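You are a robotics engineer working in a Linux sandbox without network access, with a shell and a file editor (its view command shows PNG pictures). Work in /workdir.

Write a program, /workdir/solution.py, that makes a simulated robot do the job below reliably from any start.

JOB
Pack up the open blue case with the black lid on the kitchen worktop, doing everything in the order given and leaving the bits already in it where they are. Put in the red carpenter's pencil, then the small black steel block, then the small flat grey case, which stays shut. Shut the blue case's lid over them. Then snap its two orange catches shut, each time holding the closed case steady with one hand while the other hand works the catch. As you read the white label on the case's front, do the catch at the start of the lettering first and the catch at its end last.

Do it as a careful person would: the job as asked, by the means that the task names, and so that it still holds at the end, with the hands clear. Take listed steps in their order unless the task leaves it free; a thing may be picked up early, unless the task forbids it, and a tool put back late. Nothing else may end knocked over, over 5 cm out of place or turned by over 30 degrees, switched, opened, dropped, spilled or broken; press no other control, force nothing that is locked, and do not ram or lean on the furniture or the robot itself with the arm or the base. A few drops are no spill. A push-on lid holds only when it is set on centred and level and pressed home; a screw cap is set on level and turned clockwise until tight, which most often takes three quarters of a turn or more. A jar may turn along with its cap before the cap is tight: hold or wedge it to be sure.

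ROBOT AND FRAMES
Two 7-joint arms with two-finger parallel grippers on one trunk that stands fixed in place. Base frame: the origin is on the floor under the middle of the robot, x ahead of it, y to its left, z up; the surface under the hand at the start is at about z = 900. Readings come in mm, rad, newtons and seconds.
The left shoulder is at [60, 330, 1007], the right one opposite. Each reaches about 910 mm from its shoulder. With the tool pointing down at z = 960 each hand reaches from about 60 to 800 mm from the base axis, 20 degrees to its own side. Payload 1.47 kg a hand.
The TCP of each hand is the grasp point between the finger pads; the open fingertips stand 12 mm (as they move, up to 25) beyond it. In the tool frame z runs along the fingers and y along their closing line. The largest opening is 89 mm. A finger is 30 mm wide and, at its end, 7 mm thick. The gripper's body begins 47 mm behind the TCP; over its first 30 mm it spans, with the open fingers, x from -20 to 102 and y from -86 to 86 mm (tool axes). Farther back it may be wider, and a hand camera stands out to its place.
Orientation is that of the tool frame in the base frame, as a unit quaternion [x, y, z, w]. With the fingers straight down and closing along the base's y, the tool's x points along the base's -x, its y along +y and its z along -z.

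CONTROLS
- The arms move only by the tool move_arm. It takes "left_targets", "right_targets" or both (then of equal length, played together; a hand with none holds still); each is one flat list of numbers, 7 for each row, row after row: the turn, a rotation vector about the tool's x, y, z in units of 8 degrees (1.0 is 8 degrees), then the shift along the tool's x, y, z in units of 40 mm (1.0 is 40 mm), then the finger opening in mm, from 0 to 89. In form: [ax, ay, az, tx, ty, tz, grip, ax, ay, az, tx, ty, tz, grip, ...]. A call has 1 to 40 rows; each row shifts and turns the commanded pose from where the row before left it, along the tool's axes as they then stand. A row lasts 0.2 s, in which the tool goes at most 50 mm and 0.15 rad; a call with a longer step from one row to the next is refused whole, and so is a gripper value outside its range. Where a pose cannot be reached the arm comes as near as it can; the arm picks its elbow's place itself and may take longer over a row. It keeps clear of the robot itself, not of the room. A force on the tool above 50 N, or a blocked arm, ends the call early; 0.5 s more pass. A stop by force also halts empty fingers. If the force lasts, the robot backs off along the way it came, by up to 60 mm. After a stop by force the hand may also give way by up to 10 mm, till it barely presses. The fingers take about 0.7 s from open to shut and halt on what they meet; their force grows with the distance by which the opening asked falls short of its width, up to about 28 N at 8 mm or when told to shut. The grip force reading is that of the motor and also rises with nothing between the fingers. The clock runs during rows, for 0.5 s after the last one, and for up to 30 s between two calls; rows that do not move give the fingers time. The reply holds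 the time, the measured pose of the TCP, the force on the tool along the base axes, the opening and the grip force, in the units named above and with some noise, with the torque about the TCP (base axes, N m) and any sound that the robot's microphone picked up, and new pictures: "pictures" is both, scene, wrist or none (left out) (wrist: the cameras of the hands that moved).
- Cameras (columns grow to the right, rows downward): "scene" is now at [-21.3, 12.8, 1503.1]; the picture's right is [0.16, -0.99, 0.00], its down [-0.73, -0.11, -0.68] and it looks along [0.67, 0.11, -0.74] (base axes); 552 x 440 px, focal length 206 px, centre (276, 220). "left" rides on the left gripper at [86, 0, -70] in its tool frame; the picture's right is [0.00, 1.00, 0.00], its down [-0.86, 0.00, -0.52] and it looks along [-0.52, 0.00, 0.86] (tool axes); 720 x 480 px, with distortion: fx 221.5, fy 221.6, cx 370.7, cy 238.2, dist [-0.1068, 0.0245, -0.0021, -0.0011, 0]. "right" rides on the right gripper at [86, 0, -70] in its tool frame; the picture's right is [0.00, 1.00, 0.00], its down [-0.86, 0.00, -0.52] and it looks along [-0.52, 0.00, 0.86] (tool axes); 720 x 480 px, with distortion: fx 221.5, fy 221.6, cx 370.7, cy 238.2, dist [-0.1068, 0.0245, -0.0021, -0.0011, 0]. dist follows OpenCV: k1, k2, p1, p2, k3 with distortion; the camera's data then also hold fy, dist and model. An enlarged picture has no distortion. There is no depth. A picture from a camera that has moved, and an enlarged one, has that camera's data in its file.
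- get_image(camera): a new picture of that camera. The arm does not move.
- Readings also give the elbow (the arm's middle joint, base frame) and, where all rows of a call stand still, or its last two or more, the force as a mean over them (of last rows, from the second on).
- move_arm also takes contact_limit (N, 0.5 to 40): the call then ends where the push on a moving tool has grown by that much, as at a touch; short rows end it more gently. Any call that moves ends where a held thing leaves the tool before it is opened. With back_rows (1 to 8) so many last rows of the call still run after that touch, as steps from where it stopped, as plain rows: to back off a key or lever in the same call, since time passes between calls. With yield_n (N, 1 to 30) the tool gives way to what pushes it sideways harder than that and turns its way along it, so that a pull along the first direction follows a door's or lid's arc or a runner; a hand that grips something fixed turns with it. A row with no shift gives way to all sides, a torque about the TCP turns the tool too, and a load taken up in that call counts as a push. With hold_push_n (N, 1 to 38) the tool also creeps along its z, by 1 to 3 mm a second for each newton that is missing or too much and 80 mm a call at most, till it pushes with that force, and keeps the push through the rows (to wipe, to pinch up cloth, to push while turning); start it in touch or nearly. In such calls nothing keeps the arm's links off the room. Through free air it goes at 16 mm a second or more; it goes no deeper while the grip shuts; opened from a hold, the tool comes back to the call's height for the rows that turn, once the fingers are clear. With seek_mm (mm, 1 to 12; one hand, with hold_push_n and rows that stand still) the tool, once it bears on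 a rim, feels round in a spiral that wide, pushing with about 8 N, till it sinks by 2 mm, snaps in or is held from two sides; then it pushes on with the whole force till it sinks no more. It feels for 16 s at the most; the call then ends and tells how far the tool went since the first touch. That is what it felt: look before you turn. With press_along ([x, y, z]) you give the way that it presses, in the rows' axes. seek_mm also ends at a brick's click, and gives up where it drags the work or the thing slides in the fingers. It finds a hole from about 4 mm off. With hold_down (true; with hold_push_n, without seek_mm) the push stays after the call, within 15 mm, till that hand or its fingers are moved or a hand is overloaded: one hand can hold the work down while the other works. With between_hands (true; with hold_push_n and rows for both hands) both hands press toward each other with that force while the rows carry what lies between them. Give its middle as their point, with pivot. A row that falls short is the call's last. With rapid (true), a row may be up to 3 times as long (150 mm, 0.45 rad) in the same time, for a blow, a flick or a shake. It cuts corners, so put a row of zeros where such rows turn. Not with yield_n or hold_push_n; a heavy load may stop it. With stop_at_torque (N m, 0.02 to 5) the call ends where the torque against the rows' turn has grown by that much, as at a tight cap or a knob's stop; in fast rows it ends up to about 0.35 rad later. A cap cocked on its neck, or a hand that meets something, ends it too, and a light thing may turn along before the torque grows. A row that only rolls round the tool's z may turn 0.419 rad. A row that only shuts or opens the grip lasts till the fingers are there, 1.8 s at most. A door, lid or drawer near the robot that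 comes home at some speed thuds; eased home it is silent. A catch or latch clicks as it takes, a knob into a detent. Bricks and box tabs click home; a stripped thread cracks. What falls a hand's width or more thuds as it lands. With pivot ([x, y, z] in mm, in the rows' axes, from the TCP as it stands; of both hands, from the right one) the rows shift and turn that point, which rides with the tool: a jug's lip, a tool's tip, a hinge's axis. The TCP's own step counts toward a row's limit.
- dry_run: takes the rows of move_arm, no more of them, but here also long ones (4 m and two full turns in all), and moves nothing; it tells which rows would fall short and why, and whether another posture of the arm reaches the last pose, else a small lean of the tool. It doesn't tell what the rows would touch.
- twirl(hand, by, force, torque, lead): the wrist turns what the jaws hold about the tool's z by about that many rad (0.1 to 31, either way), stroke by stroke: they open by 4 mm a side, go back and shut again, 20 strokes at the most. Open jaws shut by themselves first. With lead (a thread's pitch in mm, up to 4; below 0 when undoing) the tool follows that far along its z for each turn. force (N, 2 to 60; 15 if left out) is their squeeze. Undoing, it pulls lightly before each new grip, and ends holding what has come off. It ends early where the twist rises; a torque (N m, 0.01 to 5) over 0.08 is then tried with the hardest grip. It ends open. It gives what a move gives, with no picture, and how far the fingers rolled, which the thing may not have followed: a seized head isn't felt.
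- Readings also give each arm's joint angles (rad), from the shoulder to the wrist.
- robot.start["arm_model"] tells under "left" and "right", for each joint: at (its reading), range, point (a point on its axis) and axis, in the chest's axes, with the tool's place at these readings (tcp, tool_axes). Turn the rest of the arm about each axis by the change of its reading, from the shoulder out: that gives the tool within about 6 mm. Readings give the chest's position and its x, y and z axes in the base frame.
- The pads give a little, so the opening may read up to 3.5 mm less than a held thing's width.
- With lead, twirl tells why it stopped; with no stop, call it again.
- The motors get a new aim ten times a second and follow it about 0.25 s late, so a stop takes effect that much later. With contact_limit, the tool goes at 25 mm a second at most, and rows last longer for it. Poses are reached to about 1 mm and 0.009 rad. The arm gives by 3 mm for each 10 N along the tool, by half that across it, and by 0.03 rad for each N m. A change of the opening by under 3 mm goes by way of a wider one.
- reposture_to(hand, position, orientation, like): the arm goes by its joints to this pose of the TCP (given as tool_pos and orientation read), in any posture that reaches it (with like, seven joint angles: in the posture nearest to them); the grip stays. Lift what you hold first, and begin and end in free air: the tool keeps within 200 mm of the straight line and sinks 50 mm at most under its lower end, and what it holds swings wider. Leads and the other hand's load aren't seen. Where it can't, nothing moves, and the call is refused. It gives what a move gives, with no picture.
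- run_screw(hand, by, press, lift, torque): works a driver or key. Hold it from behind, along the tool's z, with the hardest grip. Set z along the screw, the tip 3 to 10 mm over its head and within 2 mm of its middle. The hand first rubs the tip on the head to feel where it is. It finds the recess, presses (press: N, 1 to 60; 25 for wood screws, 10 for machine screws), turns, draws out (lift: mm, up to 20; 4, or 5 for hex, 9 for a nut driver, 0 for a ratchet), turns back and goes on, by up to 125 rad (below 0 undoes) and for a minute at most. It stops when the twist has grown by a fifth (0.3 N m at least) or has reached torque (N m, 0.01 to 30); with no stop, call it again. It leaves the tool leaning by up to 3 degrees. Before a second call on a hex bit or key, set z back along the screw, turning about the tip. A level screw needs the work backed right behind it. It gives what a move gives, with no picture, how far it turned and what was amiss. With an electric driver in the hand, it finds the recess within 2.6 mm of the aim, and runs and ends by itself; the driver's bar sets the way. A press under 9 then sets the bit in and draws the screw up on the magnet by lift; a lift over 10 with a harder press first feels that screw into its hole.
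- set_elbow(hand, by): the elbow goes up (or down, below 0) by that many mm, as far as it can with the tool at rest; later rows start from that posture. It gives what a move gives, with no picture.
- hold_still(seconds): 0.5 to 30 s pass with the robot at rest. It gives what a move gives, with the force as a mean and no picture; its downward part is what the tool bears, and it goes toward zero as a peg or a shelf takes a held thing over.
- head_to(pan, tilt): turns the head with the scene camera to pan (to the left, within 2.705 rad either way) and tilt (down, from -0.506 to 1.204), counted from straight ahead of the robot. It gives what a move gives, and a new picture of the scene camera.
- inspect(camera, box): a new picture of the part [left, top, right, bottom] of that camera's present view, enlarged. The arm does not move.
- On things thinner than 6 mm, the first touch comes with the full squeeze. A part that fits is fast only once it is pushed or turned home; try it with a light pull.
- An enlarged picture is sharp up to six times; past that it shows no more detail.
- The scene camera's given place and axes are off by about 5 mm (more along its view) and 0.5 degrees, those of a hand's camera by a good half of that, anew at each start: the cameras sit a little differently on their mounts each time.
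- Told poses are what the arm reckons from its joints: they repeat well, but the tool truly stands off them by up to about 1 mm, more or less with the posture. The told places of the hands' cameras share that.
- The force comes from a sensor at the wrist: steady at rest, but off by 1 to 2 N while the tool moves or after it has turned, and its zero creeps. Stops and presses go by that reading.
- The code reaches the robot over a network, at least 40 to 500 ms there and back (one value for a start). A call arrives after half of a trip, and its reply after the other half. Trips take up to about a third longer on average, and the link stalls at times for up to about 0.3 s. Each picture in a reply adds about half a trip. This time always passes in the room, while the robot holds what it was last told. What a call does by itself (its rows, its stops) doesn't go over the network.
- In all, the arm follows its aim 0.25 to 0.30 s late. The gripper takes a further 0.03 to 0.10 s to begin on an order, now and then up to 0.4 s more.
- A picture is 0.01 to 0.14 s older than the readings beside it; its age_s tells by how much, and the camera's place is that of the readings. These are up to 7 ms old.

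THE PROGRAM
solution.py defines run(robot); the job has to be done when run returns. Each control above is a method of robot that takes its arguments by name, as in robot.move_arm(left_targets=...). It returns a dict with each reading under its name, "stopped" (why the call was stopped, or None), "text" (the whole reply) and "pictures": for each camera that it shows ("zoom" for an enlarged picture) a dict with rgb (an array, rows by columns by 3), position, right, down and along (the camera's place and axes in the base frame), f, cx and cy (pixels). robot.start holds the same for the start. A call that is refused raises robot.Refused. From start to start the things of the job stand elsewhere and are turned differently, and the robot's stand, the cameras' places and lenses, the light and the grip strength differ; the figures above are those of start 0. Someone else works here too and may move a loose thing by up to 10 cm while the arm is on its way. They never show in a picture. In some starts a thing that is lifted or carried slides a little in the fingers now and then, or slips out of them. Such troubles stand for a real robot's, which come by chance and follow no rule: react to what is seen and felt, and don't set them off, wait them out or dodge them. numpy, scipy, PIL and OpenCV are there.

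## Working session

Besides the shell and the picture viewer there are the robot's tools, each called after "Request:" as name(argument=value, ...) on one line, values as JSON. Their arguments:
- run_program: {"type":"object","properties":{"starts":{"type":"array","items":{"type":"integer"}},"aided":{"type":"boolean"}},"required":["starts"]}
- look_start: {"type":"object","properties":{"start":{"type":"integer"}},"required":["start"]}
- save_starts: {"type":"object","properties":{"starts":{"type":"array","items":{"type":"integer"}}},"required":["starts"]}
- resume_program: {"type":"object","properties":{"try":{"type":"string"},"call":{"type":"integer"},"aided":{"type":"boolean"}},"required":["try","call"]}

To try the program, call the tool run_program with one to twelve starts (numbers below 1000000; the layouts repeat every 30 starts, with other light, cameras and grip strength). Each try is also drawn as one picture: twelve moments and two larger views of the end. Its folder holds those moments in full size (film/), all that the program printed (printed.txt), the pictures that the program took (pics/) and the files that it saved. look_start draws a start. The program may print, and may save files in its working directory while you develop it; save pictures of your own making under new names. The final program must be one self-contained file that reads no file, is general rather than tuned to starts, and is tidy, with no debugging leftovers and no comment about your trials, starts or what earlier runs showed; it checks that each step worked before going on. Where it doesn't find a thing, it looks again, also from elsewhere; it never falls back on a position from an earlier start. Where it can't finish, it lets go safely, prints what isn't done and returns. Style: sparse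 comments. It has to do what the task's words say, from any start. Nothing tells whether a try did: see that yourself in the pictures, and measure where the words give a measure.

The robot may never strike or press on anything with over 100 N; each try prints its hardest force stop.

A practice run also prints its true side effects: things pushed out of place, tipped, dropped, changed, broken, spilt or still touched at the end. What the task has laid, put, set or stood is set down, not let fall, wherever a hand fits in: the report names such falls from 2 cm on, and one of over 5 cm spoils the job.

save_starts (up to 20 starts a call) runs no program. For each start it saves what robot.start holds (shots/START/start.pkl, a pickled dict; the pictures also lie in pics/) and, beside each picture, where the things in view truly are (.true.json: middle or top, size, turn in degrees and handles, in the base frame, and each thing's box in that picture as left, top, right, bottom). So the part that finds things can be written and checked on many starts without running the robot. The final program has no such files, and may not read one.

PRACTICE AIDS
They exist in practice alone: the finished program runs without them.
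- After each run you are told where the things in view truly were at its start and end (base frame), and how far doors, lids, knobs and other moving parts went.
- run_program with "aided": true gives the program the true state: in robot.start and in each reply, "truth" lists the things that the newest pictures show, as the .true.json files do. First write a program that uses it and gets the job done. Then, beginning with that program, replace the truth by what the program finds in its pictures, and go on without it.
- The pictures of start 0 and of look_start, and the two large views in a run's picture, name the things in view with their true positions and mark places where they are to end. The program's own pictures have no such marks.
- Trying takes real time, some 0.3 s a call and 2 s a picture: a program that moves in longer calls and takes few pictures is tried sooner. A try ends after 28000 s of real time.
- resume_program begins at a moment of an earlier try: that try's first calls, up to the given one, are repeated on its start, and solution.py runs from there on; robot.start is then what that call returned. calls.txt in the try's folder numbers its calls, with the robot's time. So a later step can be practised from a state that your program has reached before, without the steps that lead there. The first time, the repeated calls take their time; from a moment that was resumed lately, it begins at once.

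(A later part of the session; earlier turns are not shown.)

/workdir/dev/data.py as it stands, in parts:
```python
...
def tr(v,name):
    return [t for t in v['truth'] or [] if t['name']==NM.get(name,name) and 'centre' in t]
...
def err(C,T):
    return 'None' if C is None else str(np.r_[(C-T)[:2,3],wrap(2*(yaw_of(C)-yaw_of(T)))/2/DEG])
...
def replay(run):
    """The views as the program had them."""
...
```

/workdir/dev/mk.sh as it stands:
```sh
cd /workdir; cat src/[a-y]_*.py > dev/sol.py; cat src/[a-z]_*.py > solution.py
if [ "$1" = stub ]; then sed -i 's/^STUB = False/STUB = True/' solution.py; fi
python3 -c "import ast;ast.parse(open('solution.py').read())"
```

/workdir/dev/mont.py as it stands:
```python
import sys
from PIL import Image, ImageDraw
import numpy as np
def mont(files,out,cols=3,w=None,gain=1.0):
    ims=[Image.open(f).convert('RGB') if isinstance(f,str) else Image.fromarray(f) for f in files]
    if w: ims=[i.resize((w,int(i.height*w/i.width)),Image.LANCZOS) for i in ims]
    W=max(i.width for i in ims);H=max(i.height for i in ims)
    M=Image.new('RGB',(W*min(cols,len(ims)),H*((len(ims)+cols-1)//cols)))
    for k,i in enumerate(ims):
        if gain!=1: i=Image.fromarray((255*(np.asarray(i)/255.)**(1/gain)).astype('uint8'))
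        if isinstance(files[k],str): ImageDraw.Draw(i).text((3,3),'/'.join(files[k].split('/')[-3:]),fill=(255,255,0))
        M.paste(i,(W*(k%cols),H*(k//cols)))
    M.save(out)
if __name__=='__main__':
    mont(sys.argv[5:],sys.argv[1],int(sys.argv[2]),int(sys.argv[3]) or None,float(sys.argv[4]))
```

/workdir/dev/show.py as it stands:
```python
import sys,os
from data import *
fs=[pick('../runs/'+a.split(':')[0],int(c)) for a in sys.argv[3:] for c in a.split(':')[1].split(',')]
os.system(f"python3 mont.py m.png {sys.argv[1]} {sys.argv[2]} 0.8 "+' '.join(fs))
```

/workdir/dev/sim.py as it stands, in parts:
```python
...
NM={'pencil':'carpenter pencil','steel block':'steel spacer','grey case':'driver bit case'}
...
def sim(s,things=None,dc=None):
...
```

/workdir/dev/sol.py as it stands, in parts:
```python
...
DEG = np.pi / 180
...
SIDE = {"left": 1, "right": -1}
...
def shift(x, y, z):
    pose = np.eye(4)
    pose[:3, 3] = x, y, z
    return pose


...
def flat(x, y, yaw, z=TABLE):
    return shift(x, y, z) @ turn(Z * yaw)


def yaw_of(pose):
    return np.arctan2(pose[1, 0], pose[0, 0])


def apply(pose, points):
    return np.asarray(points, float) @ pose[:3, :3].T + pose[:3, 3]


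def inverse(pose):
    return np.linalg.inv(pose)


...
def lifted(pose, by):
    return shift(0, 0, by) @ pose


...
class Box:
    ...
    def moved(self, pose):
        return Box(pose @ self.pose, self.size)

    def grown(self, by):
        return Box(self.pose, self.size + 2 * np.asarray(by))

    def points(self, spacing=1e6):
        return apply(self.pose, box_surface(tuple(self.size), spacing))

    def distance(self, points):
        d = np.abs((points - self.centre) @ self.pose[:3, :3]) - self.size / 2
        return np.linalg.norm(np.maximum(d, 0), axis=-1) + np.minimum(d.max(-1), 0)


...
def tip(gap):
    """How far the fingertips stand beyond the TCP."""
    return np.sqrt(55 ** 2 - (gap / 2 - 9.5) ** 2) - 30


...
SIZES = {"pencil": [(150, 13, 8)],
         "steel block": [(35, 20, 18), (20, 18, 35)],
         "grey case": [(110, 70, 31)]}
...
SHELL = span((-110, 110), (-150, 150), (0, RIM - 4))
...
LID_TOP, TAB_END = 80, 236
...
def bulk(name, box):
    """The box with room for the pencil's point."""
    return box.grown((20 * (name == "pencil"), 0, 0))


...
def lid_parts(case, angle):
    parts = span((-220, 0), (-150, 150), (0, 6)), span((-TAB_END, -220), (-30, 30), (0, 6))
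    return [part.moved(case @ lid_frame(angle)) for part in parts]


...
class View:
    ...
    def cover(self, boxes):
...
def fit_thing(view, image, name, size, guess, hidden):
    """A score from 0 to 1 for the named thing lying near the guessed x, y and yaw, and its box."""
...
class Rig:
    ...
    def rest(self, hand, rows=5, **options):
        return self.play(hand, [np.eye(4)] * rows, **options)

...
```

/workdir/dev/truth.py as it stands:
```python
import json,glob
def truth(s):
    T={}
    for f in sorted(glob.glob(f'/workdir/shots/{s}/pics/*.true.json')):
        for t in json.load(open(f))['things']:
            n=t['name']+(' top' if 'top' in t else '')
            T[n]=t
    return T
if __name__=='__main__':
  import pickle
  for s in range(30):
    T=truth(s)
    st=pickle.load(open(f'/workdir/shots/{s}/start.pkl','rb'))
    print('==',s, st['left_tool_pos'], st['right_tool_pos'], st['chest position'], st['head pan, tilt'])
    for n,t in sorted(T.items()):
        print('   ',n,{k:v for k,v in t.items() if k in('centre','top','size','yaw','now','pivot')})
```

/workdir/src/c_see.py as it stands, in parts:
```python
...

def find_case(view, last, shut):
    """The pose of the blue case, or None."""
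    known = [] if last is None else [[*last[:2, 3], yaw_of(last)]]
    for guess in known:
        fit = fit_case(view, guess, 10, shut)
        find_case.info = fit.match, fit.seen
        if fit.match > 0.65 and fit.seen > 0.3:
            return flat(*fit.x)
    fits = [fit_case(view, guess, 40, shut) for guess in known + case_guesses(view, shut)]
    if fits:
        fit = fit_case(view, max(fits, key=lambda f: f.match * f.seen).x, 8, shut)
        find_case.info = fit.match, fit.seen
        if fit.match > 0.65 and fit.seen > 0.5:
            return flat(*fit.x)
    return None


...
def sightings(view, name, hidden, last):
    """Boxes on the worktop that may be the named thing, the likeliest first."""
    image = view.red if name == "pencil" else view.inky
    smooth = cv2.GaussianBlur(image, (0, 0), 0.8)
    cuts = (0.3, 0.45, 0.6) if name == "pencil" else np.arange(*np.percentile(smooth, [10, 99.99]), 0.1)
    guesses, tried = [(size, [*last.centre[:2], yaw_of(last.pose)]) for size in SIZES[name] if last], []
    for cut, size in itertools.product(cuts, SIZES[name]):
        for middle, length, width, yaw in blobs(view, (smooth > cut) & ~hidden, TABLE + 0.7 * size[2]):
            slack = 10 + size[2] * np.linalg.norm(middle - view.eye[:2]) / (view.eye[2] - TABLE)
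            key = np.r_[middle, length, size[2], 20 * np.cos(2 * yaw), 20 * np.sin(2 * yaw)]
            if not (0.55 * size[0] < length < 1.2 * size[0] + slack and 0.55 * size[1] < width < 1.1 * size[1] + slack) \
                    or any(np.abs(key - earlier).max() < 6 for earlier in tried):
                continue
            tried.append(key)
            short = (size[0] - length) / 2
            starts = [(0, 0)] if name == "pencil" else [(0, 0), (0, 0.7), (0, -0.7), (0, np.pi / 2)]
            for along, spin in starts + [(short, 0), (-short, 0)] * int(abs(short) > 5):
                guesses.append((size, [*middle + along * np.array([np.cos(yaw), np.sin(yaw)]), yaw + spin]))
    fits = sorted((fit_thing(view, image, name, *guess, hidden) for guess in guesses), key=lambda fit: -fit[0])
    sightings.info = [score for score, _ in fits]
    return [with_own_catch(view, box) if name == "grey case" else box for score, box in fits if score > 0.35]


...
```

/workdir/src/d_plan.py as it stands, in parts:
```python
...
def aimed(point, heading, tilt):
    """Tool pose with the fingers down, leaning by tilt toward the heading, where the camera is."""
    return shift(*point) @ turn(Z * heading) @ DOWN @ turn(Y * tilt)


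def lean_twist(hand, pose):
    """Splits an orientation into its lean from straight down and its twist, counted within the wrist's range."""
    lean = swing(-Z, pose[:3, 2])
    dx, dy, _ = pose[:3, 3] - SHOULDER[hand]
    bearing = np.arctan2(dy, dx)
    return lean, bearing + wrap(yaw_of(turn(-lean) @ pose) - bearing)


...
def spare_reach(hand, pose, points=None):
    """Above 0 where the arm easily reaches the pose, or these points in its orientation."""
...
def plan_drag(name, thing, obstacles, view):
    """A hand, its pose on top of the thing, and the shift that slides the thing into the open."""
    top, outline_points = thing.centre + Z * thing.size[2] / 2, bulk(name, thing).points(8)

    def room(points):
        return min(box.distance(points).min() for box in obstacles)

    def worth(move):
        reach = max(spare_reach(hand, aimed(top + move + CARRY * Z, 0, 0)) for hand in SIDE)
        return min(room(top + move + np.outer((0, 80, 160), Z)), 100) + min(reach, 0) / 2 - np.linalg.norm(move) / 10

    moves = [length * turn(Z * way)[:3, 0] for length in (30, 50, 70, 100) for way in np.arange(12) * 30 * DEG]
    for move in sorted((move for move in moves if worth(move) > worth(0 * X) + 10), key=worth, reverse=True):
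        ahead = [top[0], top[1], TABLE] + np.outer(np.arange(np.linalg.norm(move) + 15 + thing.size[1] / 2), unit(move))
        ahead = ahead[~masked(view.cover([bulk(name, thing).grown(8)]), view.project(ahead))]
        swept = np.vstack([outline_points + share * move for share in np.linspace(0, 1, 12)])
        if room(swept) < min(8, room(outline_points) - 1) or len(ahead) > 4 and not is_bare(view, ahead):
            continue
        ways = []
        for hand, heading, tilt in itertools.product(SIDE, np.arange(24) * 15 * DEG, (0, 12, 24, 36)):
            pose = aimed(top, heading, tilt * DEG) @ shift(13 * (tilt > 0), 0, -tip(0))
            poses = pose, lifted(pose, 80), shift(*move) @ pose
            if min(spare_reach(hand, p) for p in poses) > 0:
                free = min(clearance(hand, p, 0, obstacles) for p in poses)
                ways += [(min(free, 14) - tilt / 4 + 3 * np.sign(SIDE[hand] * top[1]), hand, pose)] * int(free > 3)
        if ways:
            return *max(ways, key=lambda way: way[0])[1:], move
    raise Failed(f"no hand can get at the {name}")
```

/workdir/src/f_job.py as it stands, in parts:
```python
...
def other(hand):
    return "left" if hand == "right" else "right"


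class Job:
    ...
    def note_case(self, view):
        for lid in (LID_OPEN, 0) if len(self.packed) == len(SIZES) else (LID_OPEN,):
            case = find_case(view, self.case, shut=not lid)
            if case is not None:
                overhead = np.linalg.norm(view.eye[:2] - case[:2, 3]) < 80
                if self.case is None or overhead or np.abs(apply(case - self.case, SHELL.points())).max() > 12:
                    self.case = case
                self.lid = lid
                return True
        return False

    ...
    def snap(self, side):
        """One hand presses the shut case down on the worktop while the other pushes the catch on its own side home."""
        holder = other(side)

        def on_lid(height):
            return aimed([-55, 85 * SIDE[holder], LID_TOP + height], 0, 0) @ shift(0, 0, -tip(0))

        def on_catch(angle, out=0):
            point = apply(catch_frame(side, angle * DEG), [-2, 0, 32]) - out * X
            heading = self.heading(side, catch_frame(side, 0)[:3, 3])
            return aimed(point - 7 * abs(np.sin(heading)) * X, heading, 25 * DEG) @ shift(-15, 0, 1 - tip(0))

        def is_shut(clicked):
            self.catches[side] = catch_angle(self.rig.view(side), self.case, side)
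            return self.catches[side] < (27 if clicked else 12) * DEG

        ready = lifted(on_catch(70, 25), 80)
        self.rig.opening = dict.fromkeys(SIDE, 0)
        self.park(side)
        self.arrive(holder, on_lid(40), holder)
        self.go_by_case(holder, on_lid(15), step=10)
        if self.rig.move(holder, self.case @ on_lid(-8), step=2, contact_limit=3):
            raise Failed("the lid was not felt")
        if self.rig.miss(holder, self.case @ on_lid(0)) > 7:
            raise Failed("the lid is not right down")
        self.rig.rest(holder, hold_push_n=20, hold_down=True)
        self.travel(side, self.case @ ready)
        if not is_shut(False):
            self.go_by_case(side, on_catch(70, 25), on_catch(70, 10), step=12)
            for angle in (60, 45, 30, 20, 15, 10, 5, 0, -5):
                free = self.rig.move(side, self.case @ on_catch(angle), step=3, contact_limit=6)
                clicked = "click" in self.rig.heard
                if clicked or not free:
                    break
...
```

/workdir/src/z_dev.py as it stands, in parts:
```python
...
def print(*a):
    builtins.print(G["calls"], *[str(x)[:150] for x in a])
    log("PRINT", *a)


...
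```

View /workdir/runs/012_start22/film.png

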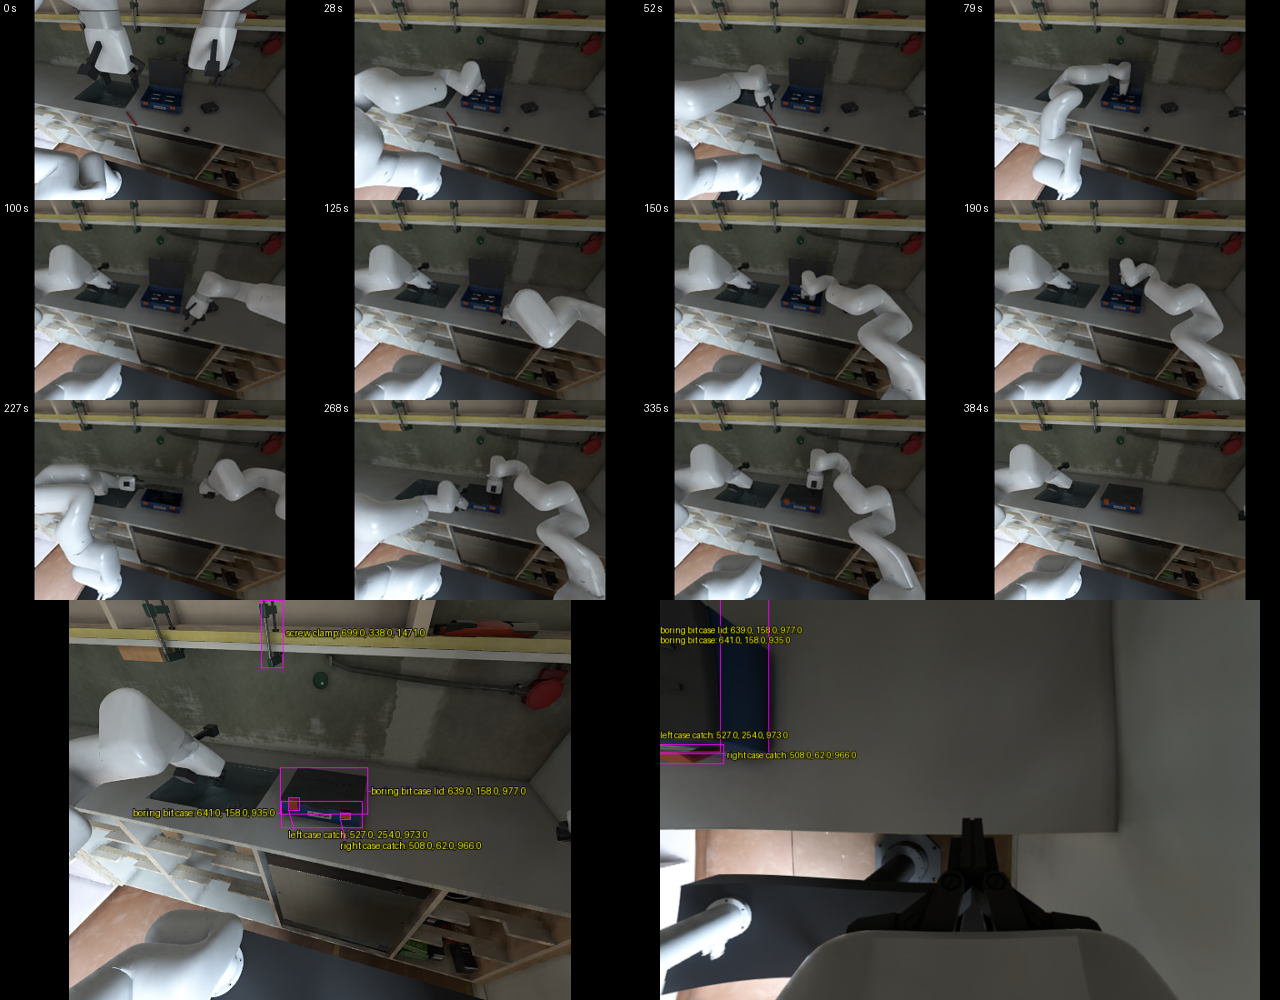

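```bash
cd /workdir; for s in 22 23; do awk '$1>=30 && $1<=56' runs/012_start$s/log.txt | sed 's/| q.*//' | cut -c1-200; echo; done;  awk '$1>=44 && $1<=60' runs/012_start13/log.txt | sed 's/| q.*//' | cut -c1-200
```

```text
30 move put.lower left 78.7 11 [666.4, 154.2, 930.5] F [0.2, 0.1, 0.6] gap 12.9 STOP stopped in row 8 (left hand): the force on the tool changed by as much as was asked; the commanded pose now lies on
31 move put left 79.7 2 [666.4, 154.2, 930.5] F [0.0, 0.1, 0.1] gap 18.9  
32 move withdraw left 81.2 4 [666.2, 154.4, 955.8] F [-0.2, 0.2, -0.2] gap 18.9  
33 move withdraw left 82.9 5 [666.0, 154.1, 1029.6] F [0.1, 0.1, -0.3] gap 18.9  
34 move seen_inside.look_down.travel left 87.3 17 [543.6, 158.8, 1059.4] F [0.0, 0.5, 1.0] gap 18.9  
35 move seen_inside.look_down left 88.8 2 [543.7, 159.2, 1059.4] F [-0.1, 0.5, 0.8] gap 88.8  
36 look seen_inside.look_down.arrive left case True m0.98 s0.91 lid 95 [ 1.2  0.5 -0.2] 0.1s
36 inside pencil 1.11 [ 25.5 -13.5   9. ]
36 plan steel block [406.7 -49.3 909. ] 141 right (0, 0, 16, 22, 2) 55.3 3.1 5.9
37 move approach.park.travel left 92.0 9 [398.8, 419.8, 1149.1] F [-0.1, -0.1, 0.5] gap 88.8  
38 move approach right 93.5 2 [400.3, -418.9, 1151.4] F [-0.8, -0.3, 0.3] gap 42.1  
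39 move approach.travel right 99.5 26 [417.0, -57.6, 998.8] F [0.4, -0.4, 0.5] gap 42.1  
40 look approach right case True m0.93 s0.30 lid 95 [ 1.2  0.5 -0.2] | ste [-0.4  0.2  0. ] 1.7s
40 plan steel block [404.8 -47.6 909. ] 145 right (0, 0, 16, 22, 2) 53.9 3.1 5.9
41 move approach.travel right 102.8 1 [415.5, -55.2, 998.3] F [0.2, -0.6, 0.3] gap 42.1  
42 move take right 106.0 13 [409.1, -51.4, 935.7] F [-0.2, 0.0, 0.0] gap 42.1  
43 move take right 107.4 3 [408.4, -50.4, 929.3] F [0.0, -0.3, 0.2] gap 42.1  
44 move take right 108.9 2 [408.5, -50.5, 929.5] F [-0.1, -0.3, 0.0] gap 0.0  
44 PRINT the fingers missed the steel block
45 move back_off.withdraw right 110.4 4 [414.6, -54.5, 953.8] F [0.2, 0.0, -0.1] gap 0.0  
46 move back_off.withdraw right 112.1 5 [414.4, -54.2, 1034.6] F [0.2, -0.3, -0.1] gap 0.0  
47 move search.look_at.travel right 118.3 27 [358.1, -50.0, 1080.1] F [-0.2, 0.0, 0.3] gap 0.0  
48 move search.look_at right 120.0 2 [358.2, -50.1, 1079.9] F [-0.2, 0.2, 0.5] gap 88.8  
49 look search.look_at right case True m1.00 s0.48 lid 95 [ 1.2  0.5 -0.2] | ste [0.3 0.5 1.9] 2.5s
49 plan steel block [459.5 -24.9 909. ] 139 right (3, 0, 16, 22, 2) 33.3 3.1 8.9
50 move approach right 124.8 2 [358.2, -50.1, 1079.9] F [-0.3, 0.3, 0.4] gap 56.8  
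51 move approach.travel right 127.5 10 [451.9, -34.3, 999.0] F [-0.5, 0.3, 0.3] gap 56.8  
52 look approach right case False m0.99 s0.25 lid 95 [ 1.2  0.5 -0.2] | ste [ 0.1  1.  -0.6] | gre [0.7 0.9 0.9] 3.7s
52 plan steel block [459.7 -24.3 909. ] 136 right (3, 0, 16, 22, 2) 33.0 3.1 8.9
53 move approach.travel right 132.8 1 [450.3, -33.5, 998.0] F [-0.2, 0.1, 0.4] gap 56.8  
54 move take right 136.1 13 [455.8, -28.3, 934.9] F [0.1, 0.0, 0.1] gap 56.8  
55 move take right 137.4 3 [457.0, -27.9, 929.4] F [0.0, 0.4, -0.3] gap 56.8  
56 move take right 139.4 2 [457.0, -27.9, 929.5] F [0.1, 0.2, -0.1] gap 34.7  

30 look search.seen_inside.look_down.arrive right case True m0.95 s0.91 lid 95 [ 2.9  0.3 -0.2] 3.3s
30 inside steel block 0 None
31 move search.look_at.park.travel right 84.0 16 [401.9, -419.4, 1148.7] F [0.3, -0.7, -1.0] gap 88.8  
32 move search.look_at.travel left 85.6 5 [549.9, 379.7, 1081.0] F [0.1, -0.6, 0.0] gap 88.8  
33 look search.look_at left case False m0.97 s0.25 lid 95 [ 2.9  0.3 -0.2] 2.3s
34 move search.look_at.park.travel left 89.6 5 [398.9, 420.0, 1148.5] F [-0.3, -0.2, -0.3] gap 88.8  
35 move search.look_at.travel right 91.5 6 [550.4, -328.7, 1079.9] F [0.1, -0.7, -0.3] gap 88.8  
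36 look search.look_at right case True m0.81 s0.32 lid 95 [-17.6  -3.7   6.6] | ste [-2.6 -0.4 -5.8] 3.3s
36 plan steel block [ 550.  -106.7  909. ] 125 right (0, 0, 8, 22, 2) 23.2 2.5 5.1
37 move approach right 96.4 2 [549.8, -329.3, 1079.3] F [0.4, -0.9, -0.4] gap 42.0  
37 route right [ 549.8 -329.3 1079.3] [ 549.8 -279.3 1079.3] [ 553.8 -112.   998.4] 0.3s
38 move approach.travel right 101.9 23 [553.7, -112.7, 997.8] F [0.6, -0.7, 0.1] gap 42.0  
39 look approach right case True m1.00 s0.36 lid 95 [-1.8  0.2 -0. ] | ste [ 0.5 -0.3  0. ] | gre [ 0.5 -1.   0.2] 3.6s
39 plan steel block [ 547.9 -104.4  909. ] 131 right (0, 0, 24, 22, 2) 18.9 3.3 7.4
40 move approach.travel right 107.4 4 [560.1, -118.9, 998.5] F [0.9, -0.7, 0.4] gap 42.0  
41 move take right 110.8 14 [553.7, -112.0, 935.3] F [0.0, -0.1, 0.3] gap 42.0  
42 move take right 112.0 3 [553.0, -110.0, 931.0] F [0.1, -0.2, 0.1] gap 42.0  
43 move take right 113.3 2 [553.0, -110.0, 930.9] F [0.1, 0.0, 0.0] gap 0.0  
43 PRINT the fingers missed the steel block
44 move back_off.withdraw right 114.7 4 [559.8, -117.5, 953.8] F [0.0, 0.4, -0.1] gap 0.0  
45 move back_off.withdraw right 116.3 5 [559.8, -118.3, 1034.7] F [0.0, -0.1, -0.5] gap 0.0  
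45 route right [ 559.8 -118.3 1034.7] [ 459.8 -118.3 1034.7] [ 503. -110. 1080.] 0.6s
46 move search.look_at.travel right 122.7 25 [502.6, -109.7, 1080.9] F [-0.9, -0.3, -1.0] gap 0.0  
47 move search.look_at right 124.2 2 [502.6, -109.6, 1081.0] F [-0.5, -0.4, -1.1] gap 88.8  
48 look search.look_at right case True m1.00 s0.71 lid 95 [-1.8  0.2 -0. ] | ste [-1.7 -1.6 -3.5] | gre [ 0.3 10.9  0.7] 3.1s
48 plan steel block [ 572.3 -182.2  909. ] 127 right (0, 0, 0, 22, 2) 33.7 3.6 0.8
49 move approach right 128.9 2 [502.6, -109.6, 1081.0] F [-0.4, -0.3, -1.3] gap 41.5  
49 route right [ 502.6 -109.6 1081. ] [ 502.6 -209.6 1081. ] [ 572.3 -182.2  997. ] 0.3s
50 move approach.travel right 134.9 26 [572.7, -182.4, 997.1] F [0.1, 0.2, 0.1] gap 41.5  
51 look approach right case False m0.00 s0.18 lid 95 [-1.8  0.2 -0. ] | ste [ 6.6 -0.2  0.7] | gre [ 2.2  0.6 -0.5] 3.6s
51 plan steel block [ 565.9 -176.9  917.5] 131 right (0, 0, 0, 22, 2) 36.0 5.5 0.0
52 move approach right 139.7 2 [572.8, -182.4, 996.9] F [-0.4, 0.7, -0.2] gap 39.5  
53 move approach.travel right 140.5 1 [566.2, -176.3, 996.6] F [0.0, 0.7, -0.2] gap 39.5  
54 move take right 143.7 13 [565.3, -177.1, 932.5] F [0.1, -0.2, 0.1] gap 39.5  
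55 move take right 144.9 3 [566.1, -177.0, 927.5] F [-0.1, 0.1, -0.2] gap 39.5  
56 move take right 146.1 2 [566.1, -177.1, 927.5] F [-0.1, -0.1, 0.1] gap 20.0  

44 move take right 132.6 13 [563.9, -256.5, 932.5] F [0.2, 0.2, 0.0] gap 56.7  
45 move take right 134.2 4 [564.1, -256.4, 927.2] F [-0.2, -0.4, -0.3] gap 56.7  
46 move take right 135.8 2 [564.0, -256.4, 927.1] F [-0.1, -0.3, -0.1] gap 35.3  
47 move take right 138.0 7 [565.1, -257.1, 1006.3] F [-0.2, -0.8, 0.2] gap 0.0 STOP stopped in row 7 (right hand): the held thing left the tool; the commanded pose is now the measured one 
47 PRINT the right hand was stopped: stopped in row 7 (right hand): the held thing left the tool; the commanded pose is now the measured one
48 move back_off.withdraw right 139.8 5 [564.4, -256.5, 1007.3] F [0.1, -0.2, 0.1] gap 0.0  
49 move back_off.withdraw right 141.4 4 [564.3, -256.7, 1032.4] F [0.1, -0.5, -0.3] gap 0.0  
50 move back_off.withdraw right 142.4 1 [564.3, -256.7, 1032.5] F [0.0, -0.2, 0.0] gap 0.0  
51 move search.look_at.travel right 145.1 9 [513.6, -256.2, 1080.3] F [0.4, -0.6, -0.3] gap 0.0  
52 move search.look_at right 146.9 2 [513.8, -256.2, 1080.3] F [0.4, -0.6, -0.2] gap 88.9  
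53 look search.look_at right case True m0.91 s0.32 lid 95 [-2.8 -5.7  0.2] | ste [ 0.9 -2.  -2.1] | gre [ 0.3 -2.1 -1.6] 3.2s
53 plan steel block [ 569.4 -246.3  909. ] 115 right (3, 0, 0, 22, 2) 36.6 7.6 3.0
54 move approach right 152.4 2 [513.8, -256.2, 1080.3] F [0.4, -0.5, -0.1] gap 56.7  
55 move approach.travel right 154.8 7 [569.8, -246.4, 996.1] F [-0.1, 0.0, -0.1] gap 56.7  
56 look approach right case True m0.86 s0.40 lid 95 [-2.8 -5.7  0.2] | ste [ 1.1 -0.6  0. ] | gre [ 1.8  0.3 -0.7] 2.7s
56 plan steel block [ 568.1 -246.7  909. ] 117 right (3, 0, 0, 22, 2) 36.6 7.6 3.0
57 move approach.travel right 159.1 1 [568.4, -246.4, 996.0] F [-0.2, 0.0, 0.0] gap 56.7  
58 move take right 162.5 13 [567.4, -246.7, 933.0] F [0.0, -0.4, -0.2] gap 56.7  
59 move take right 164.2 4 [567.8, -246.6, 926.9] F [-0.1, -0.1, -0.1] gap 56.7  
60 move take right 165.8 2 [567.8, -246.6, 926.8] F [0.0, 0.1, -0.1] gap 34.6  
```

```bash
cd /workdir; python3 - <<'E'
import re
def sub(f,a,b,n=1):
    s=open(f).read(); assert s.count(a)>=1,(f,a); open(f,'w').write(s.replace(a,b) if n==0 else s.replace(a,b,n))
sub('src/d_plan.py','''def lean_twist(hand, pose):''','''def fingertips_on(point, heading, tilt):
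    return aimed(point, heading, tilt) @ shift(13 * (tilt > 0), 0, -tip(0))


def lean_twist(hand, pose):''')
sub('src/d_plan.py','''aimed(top, heading, tilt * DEG) @ shift(13 * (tilt > 0), 0, -tip(0))''','''fingertips_on(top, heading, tilt * DEG)''')
sub('src/f_job.py','''        holder = other(side)

        def on_lid(height):
            return aimed([-55, 85 * SIDE[holder], LID_TOP + height], 0, 0) @ shift(0, 0, -tip(0))

''','''        holder = other(side)
        for tilt in (0, 10, 20, 30):
            on_lid = fingertips_on([-55, 85 * SIDE[holder], LID_TOP], 0, tilt * DEG)
            if spare_reach(holder, self.case @ lifted(on_lid, 60)) > 5:
                break

''')
s=open('src/f_job.py').read()
s=s.replace('on_lid(0)','on_lid')
s=re.sub(r'on_lid\((-?\d+)\)',r'lifted(on_lid, \1)',s)
s=s.replace('self.rig.rest(holder, hold_push_n=20, hold_down=True)','self.rig.rest(holder, hold_push_n=20, hold_down=True, press_along=(-on_lid[2, :3]).tolist())')
open('src/f_job.py','w').write(s)
sub('src/c_see.py','''def find_case(view, last, shut):''','''def has_moved(case, last):
    return np.abs(apply(case - last, SHELL.points())).max() > 12


def find_case(view, last, shut):''')
sub('src/c_see.py','''        if fit.match > 0.65 and fit.seen > 0.3:
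''','''        if fit.match > 0.65 and fit.seen > 0.3 and not has_moved(flat(*fit.x), last):
''')
sub('src/f_job.py','''np.abs(apply(case - self.case, SHELL.points())).max() > 12''','''has_moved(case, self.case)''')
E
sh dev/mk.sh; cd dev; export OMP_NUM_THREADS=1; (timeout 500 python3 sim.py $(seq 0 14) > /tmp/s1.txt 2>&1 &) ; timeout 500 python3 sim.py $(seq 15 29) > /tmp/s2.txt; sleep 10; cat /tmp/s1.txt /tmp/s2.txt | sed 's/ pen .* clr/ clr/'; grep -c '!!' /tmp/s1.txt /tmp/s2.txt
```

```text
0 clr 26 approach.travel reach -5 survey.park.travel hands 62 snap.go_by_case 8s
1 clr 27 shut_lid.lower_lid.travel reach -1 survey.park.travel hands 62 survey.park.travel 6s
2 clr 6 clear_hands.park.travel reach -4 survey.park.travel hands 64 snap.go_by_case 8s
3 clr 4 clear_hands.park.travel reach -2 survey.park.travel hands 66 snap.go_by_case 11s
4 clr 27 put.put.arrive.travel reach -7 survey.park.travel hands 63 snap.go_by_case 9s
5 clr 25 approach.travel reach -2 survey.park.travel hands 87 snap.go_by_case 7s
6 clr 31 approach.travel reach -5 survey.park.travel hands 64 snap.go_by_case 11s
7 clr 33 approach.travel reach -1 survey.park.travel hands 75 snap.go_by_case 7s
8 clr 14 approach.travel reach -7 survey.park.travel hands 68 snap.go_by_case 7s
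9 clr 7 clear_hands.park.travel reach -2 survey.park.travel hands 57 snap.go_by_case 12s
10 clr 5 snap.park.travel reach -6 survey.park.travel hands 54 snap.go_by_case 11s
11 clr 11 clear_hands.park.travel reach -3 survey.park.travel hands 68 snap.go_by_case 9s
12 clr 28 approach.travel reach -3 survey.park.travel hands 67 survey.park.travel 9s
13 clr 34 put.put.arrive.travel reach 0 survey.park.travel hands 70 survey.park.travel 9s
14 clr 26 approach.travel reach -1 survey.park.travel hands 79 snap.go_by_case 10s
15 route3 3s; clr 11 put.put.arrive.travel reach -10 shut_lid.lower_lid.go_by_case hands 71 survey.park.travel 13s
16 DRAG pencil left [ 0. 70.  0.]; clr 5 clear_hands.park.travel reach -5 survey.park.travel hands 58 snap.go_by_case 10s
17 clr 23 approach.travel reach -3 survey.park.travel hands 72 survey.park.travel 9s
18 clr 28 put.put.arrive.travel reach -5 survey.park.travel hands 67 snap.go_by_case 8s
19 clr 4 clear_hands.park.travel reach -1 survey.park.travel hands 68 snap.go_by_case 10s
20 clr 28 put.put.arrive.travel reach -1 survey.park.travel hands 77 snap.go_by_case 8s
21 clr 28 approach.travel reach -8 survey.park.travel hands 64 snap.go_by_case 9s
22 clr 5 clear_hands.park.travel reach -8 survey.park.travel hands 51 snap.go_by_case 18s
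23 clr 18 put.put.arrive.travel reach -7 survey.park.travel hands 68 snap.go_by_case 9s
24 clr 5 clear_hands.park.travel reach -3 survey.park.travel hands 60 snap.go_by_case 10s
25 clr 29 approach.travel reach -2 survey.park.travel hands 66 survey.park.travel 9s
26 clr 18 clear_hands.park.travel reach -2 survey.park.travel hands 77 snap.go_by_case 8s
27 clr 26 approach.travel reach -1 shut_lid.lower_lid.go_by_case hands 68 snap.go_by_case 10s
28 DRAG pencil left [-87.  50.   0.]; clr 5 snap.park.travel reach -6 survey.park.travel hands 52 snap.go_by_case 12s
29 clr 5 clear_hands.park.travel reach 0 survey.park.travel hands 67 snap.go_by_case 15s
/tmp/s1.txt:0
/tmp/s2.txt:0
```

```bash
cd /workdir/dev; cat > sim2.py <<'E'
from sim import *
import sim as S
def trial(seed):
    rng=np.random.default_rng(seed); s=int(rng.integers(30)); n=list(NM)[[0,1,1,2][seed%4]]; drop=rng.random()<.6
    def things(th,C):
        b=th[n]; size=b.size
        if n=='steel block' and rng.random()<.15: size=np.array(SIZES[n][1],float)
        for _ in range(999):
            a=rng.uniform(0,7); r=rng.uniform(30,100)
            p=b.centre[:2]+(C[:2,3]-b.centre[:2])*rng.random()+rng.normal(0,25,2) if drop else b.centre[:2]+r*np.array([np.cos(a),np.sin(a)])
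            nb=Box(flat(*p,yaw_of(b.pose)+rng.normal(0,.8 if drop else .15),900+size[2]/2),size)
            others=[SHELL.moved(C)]+[bulk(k,v) for k,v in th.items() if k!=n]
            if p[0]>330 and min(o.distance(bulk(n,nb).points(4)).min() for o in others)>(1 if drop else 15): break
        th[n]=nb; print(f'[seed {seed} {n[:3]} {"drop" if drop else "move"}',apply(inverse(C),nb.centre)[:2],round(yaw_of(nb.pose)/DEG),'gap',round(SHELL.moved(C).distance(nb.points(4)).min()),']',end=' '); return th
    try: S.sim(s,things)
    except Exception: print('EXC',traceback.format_exc()[-400:])
for seed in range(int(sys.argv[1]),int(sys.argv[2])): trial(seed)
E
export OMP_NUM_THREADS=1; (timeout 560 python3 sim2.py 0 36 > /tmp/s1.txt 2>&1 &) ; timeout 560 python3 sim2.py 100 136 > /tmp/s2.txt; sleep 5; cat /tmp/s1.txt /tmp/s2.txt | wc -l;  cat /tmp/s1.txt /tmp/s2.txt | grep -E '!!|DRAG|EXC' | sed 's/clr.*//' | cut -c1-330
```

```text
72
[seed 7 gre move [  28. -412.] -126 gap 195 ] 28 DRAG pencil left [-87.  50.   0.]; pen l (2, 0, 32, 20, 1) 46.4 2.8 10.4; ste r (1, 0, 0, 22, 2) 36.6 6.5 3.0; gre r (0, 0, 0, 19, 12) 34.0 3.7 0.0;  
[seed 14 ste drop [ -93. -290.] -167 gap 127 ] 4 pen l (0, 0, 0, 20, 1) 37.1 4.4 0.0; DRAG steel block right [-87.  50.   0.]; ste r (1, 0, 0, 22, 2) 51.6 6.5 3.0; gre r (0, 0, 0, 19, 12) 35.3 3.7 0.0;  
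[seed 22 ste drop [ 156. -172.] -156 gap 38 ] 23 pen l (0, 0, 0, 20, 1) 68.5 4.4 0.0; DRAG steel block right [ 35. -61.   0.]; ste r (2, 0, 8, 22, 2) 25.4 4.2 2.0; gre r (0, 0, 0, 19, 12) 74.2 3.7 0.0;  
[seed 26 ste drop [ 100. -183.] -33 gap 20 ] 25 pen l (2, 0, 0, 20, 1) 55.5 4.4 0.0; DRAG steel block right [ 50. -87.   0.]; ste r (0, 0, 0, 22, 2) 34.5 5.6 0.0; gre r (0, 0, 0, 19, 12) 40.9 0.3 0.0;  
[seed 29 ste drop [ -82. -355.] -140 gap 186 ] 28 DRAG pencil left [-87.  50.   0.]; pen l (2, 0, 32, 20, 1) 46.4 2.8 10.4; ste r (1, 0, 0, 22, 2) 15.0 6.5 3.0; gre r (0, 0, 0, 19, 12) 34.0 3.7 0.0;  
[seed 31 gre drop [ -15. -242.] 83 gap 33 ] 16 DRAG pencil left [ 0. 70.  0.]; pen l (0, 0, 0, 20, 1) 36.3 4.4 0.0; ste r (1, 0, 0, 22, 2) 10.4 5.1 3.0; gre r (0, 0, 16, 19, 12) 29.2 2.3 4.0;  
[seed 32 pen drop [-35. 180.] 173 gap 15 ] 26 DRAG pencil left [ 0. 70.  0.]; pen l (2, 0, 0, 20, 1) 28.4 4.4 0.0; ste r (3, 0, 0, 22, 2) 13.9 5.6 3.0; gre r (0, 0, 0, 19, 12) 23.6 0.3 0.0;  
[seed 103 gre drop [  -8. -235.] 105 gap 22 ] 16 DRAG pencil left [ 0. 70.  0.]; pen l (0, 0, 0, 20, 1) 36.3 4.4 0.0; ste r (1, 0, 0, 22, 2) 10.4 5.1 3.0; gre r (0, 0, 16, 19, 12) 21.1 2.3 4.0;  
[seed 106 ste drop [-108. -196.] 24 gap 33 ] 16 DRAG pencil left [ 0. 70.  0.]; pen l (0, 0, 0, 20, 1) 36.3 4.4 0.0; ste r (0, 0, 40, 22, 2) 10.7 2.8 12.5; gre r (0, 0, 32, 19, 12) 22.8 -1.8 11.5;  
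[seed 109 ste move [-202. -130.] -25 gap 72 ] 16 DRAG pencil left [ 0. 70.  0.]; pen l (0, 0, 0, 20, 1) 36.3 4.4 0.0; ste r (1, 0, 8, 22, 2) 17.4 3.0 7.0; gre r (0, 0, 16, 19, 12) 16.7 0.8 4.0;  
[seed 129 ste drop [-130. -204.] -63 gap 39 ] 16 DRAG pencil left [ 0. 70.  0.]; pen l (0, 0, 0, 20, 1) 36.3 4.4 0.0; ste r (1, 0, 0, 22, 2) 10.4 5.6 3.0; gre r (0, 0, 16, 19, 12) 16.7 2.3 4.0;  
[seed 134 ste drop [  46. -169.] 151 gap 1 ] 23 pen l (0, 0, 0, 20, 1) 68.5 4.4 0.0; DRAG steel block right [ -0. -30.   0.]; ste r (3, 0, 16, 22, 2) 16.7 6.5 7.0; gre r (0, 0, 0, 19, 12) 74.2 3.7 0.0;  
```

```bash
cd /workdir/dev; cat > f4.py <<'E'
from data import *
import sys
for run in sorted(glob.glob('../runs/01[12]_*')):
    for v,w in replay(run):
        t=tr(v,'steel block')
        if not t or 'steel block' in v['packed'] or v['held'] or v['case'] is None: continue
        c=np.array(t[0]['centre'])
        if np.linalg.norm(c-w.eye)>330 or SHELL.moved(v['case']).distance(c)<0: continue
        hidden=w.hidden|w.cover([b.grown(3) for b in [SHELL.moved(v['case'])]+lid_parts(v['case'],v['lid'])])
        T=flat(*c[:2],t[0]['yaw']*DEG)
        out=[]
        for size in SIZES['steel block']:
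            fs=[fit_thing(w,w.inky,'steel block',size,[c[0]+dx,c[1]+dy,t[0]['yaw']*DEG+sp],hidden) for dx,dy in((0,0),(6,0),(-6,0),(0,6),(0,-6)) for sp in (0,1.57)]
            sc,b=max(fs,key=lambda f:f[0]); out+=[round(sc,2),err(b.pose,T)]
        if max(out[0],out[2])>0.35 and out[2]>0.8*out[0]: print(v['id'],v['w'],round(np.linalg.norm(c-w.eye)),c[2],*out)
E
export OMP_NUM_THREADS=1; python3 f4.py; python3 show.py 2 700 012_start23:48,51
```

```text
011_start15/093_right search.look_at 280 909.0 0.81 [ 0.1 -0.6  0.2] 0.68 [-5.3 -4.2  1.3]
011_start16/055_left seen_inside.look_down.arrive 328 909.0 0.6 [ 4.3  2.4 -0.4] 0.51 [  2.9   4.3 -16.4]
011_start22/041_right approach 190 909.0 0.72 [0.3 0.1 1.4] 0.64 [-5.3  4.8  2.9]
011_start22/045_right search.look_at 274 909.0 0.78 [ 2.4  1.5 -0.7] 0.65 [ 6.1 -1.3 -1.7]
011_start22/058_right approach 189 909.0 0.73 [ 0.3  0.3 -2.6] 0.66 [ 0.9 -0.5 -1.1]
011_start22/062_right search.look_at 275 909.0 0.75 [ 2.5  1.4 -0.6] 0.64 [ 5.5 -0.5  1.1]
011_start23/042_right approach 187 909.0 0.69 [ 1.1 -1.  -1.2] 0.64 [ -3.5   5.7 -83.5]
011_start23/057_right search.look_at 279 909.0 0.77 [1.6 0.1 5.9] 0.62 [-5.1  1.4  8.4]
011_start23/061_right approach 180 909.0 0.83 [-0.2 -0.6  0.2] 0.82 [-4.2  4.8  2. ]
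011_start28/069_right approach 179 909.0 0.75 [-0.7  0.1  0.7] 0.74 [6.1 1.7 1.1]
011_start28/084_right search.look_at 285 909.0 0.8 [0.8 0.4 5.8] 0.68 [ 4.7  6.8 -1.7]
011_start8/074_right search.look_at 278 909.0 0.68 [ 0.4  1.4 -1.8] 0.6 [ 2.9 -5.2  1. ]
011_start8/078_right approach 187 909.0 0.65 [0.6 1.2 0.3] 0.58 [ 6.5 -1.7 -7.6]
012_start13/054_right search.look_at 286 909.0 0.84 [ 1.7 -0.1  4.2] 0.68 [ 1.3 -7.9  3.9]
012_start13/072_right search.look_at 276 909.0 0.82 [ 1.4  1.6 -2.1] 0.67 [ 1.3 -2.5 -4.5]
012_start22/053_right approach 186 909.0 0.74 [-0.2  0.4  0. ] 0.69 [-0.6  0.5 -2.2]
012_start22/065_right search.look_at 283 909.0 0.8 [0.5 0.2 1.2] 0.65 [-6.6  2.7  1.5]
012_start23/054_right approach 182 909.0 0.74 [-0.2  0.6  0. ] 0.62 [-4.7  6.3  1.2]
012_start23/066_right search.look_at 287 909.0 0.81 [ 1.8 -0.1 -1.6] 0.72 [-1.5  4.9  1.9]
012_start23/070_right approach 179 909.0 0.85 [-0.1 -0.4  1.7] 0.86 [-4.1  5.1  0.6]
```

View /workdir/dev/m.png

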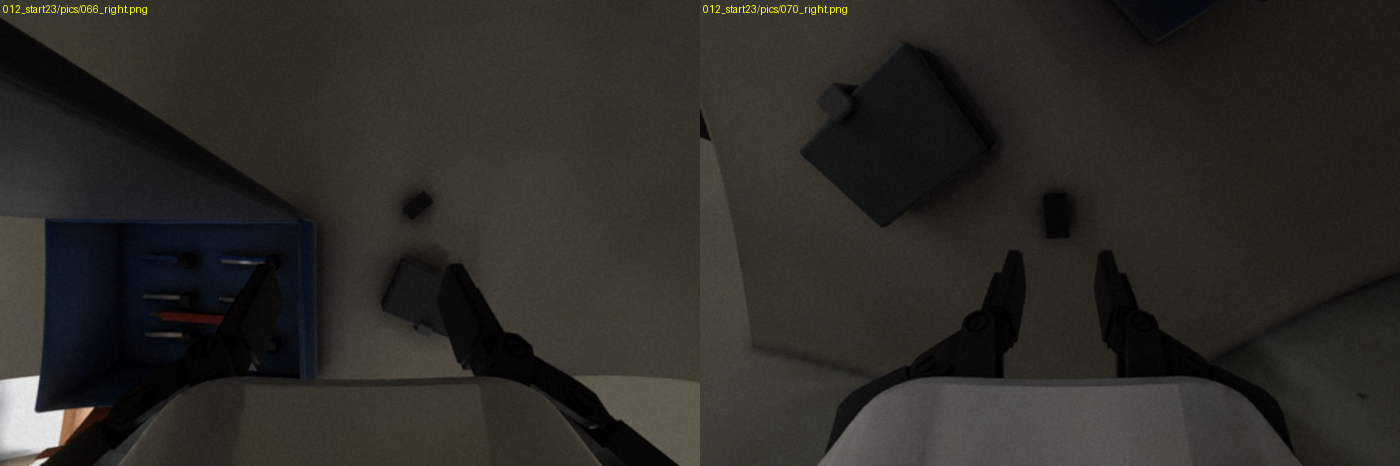

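```bash
cd /workdir; cat > dev/ed.py <<'E'
def sub(f,a,b,n=1):
    f='/workdir/src/'+f; s=open(f).read(); assert s.count(a)>=1,(f,a); open(f,'w').write(s.replace(a,b) if n==0 else s.replace(a,b,n))
E
cd dev; python3 - <<'E'
from ed import sub
sub('c_see.py','''    fits = sorted((fit_thing(view, image, name, *guess, hidden) for guess in guesses), key=lambda fit: -fit[0])
''','''    height = (last.size if last else SIZES[name][0])[2]
    fits = [fit_thing(view, image, name, *guess, hidden) for guess in guesses]
    fits.sort(key=lambda fit: -fit[0] * (1 if fit[1].size[2] == height else 0.85))
''')
E
cd ..; sh dev/mk.sh
```

```text
(no output)
```

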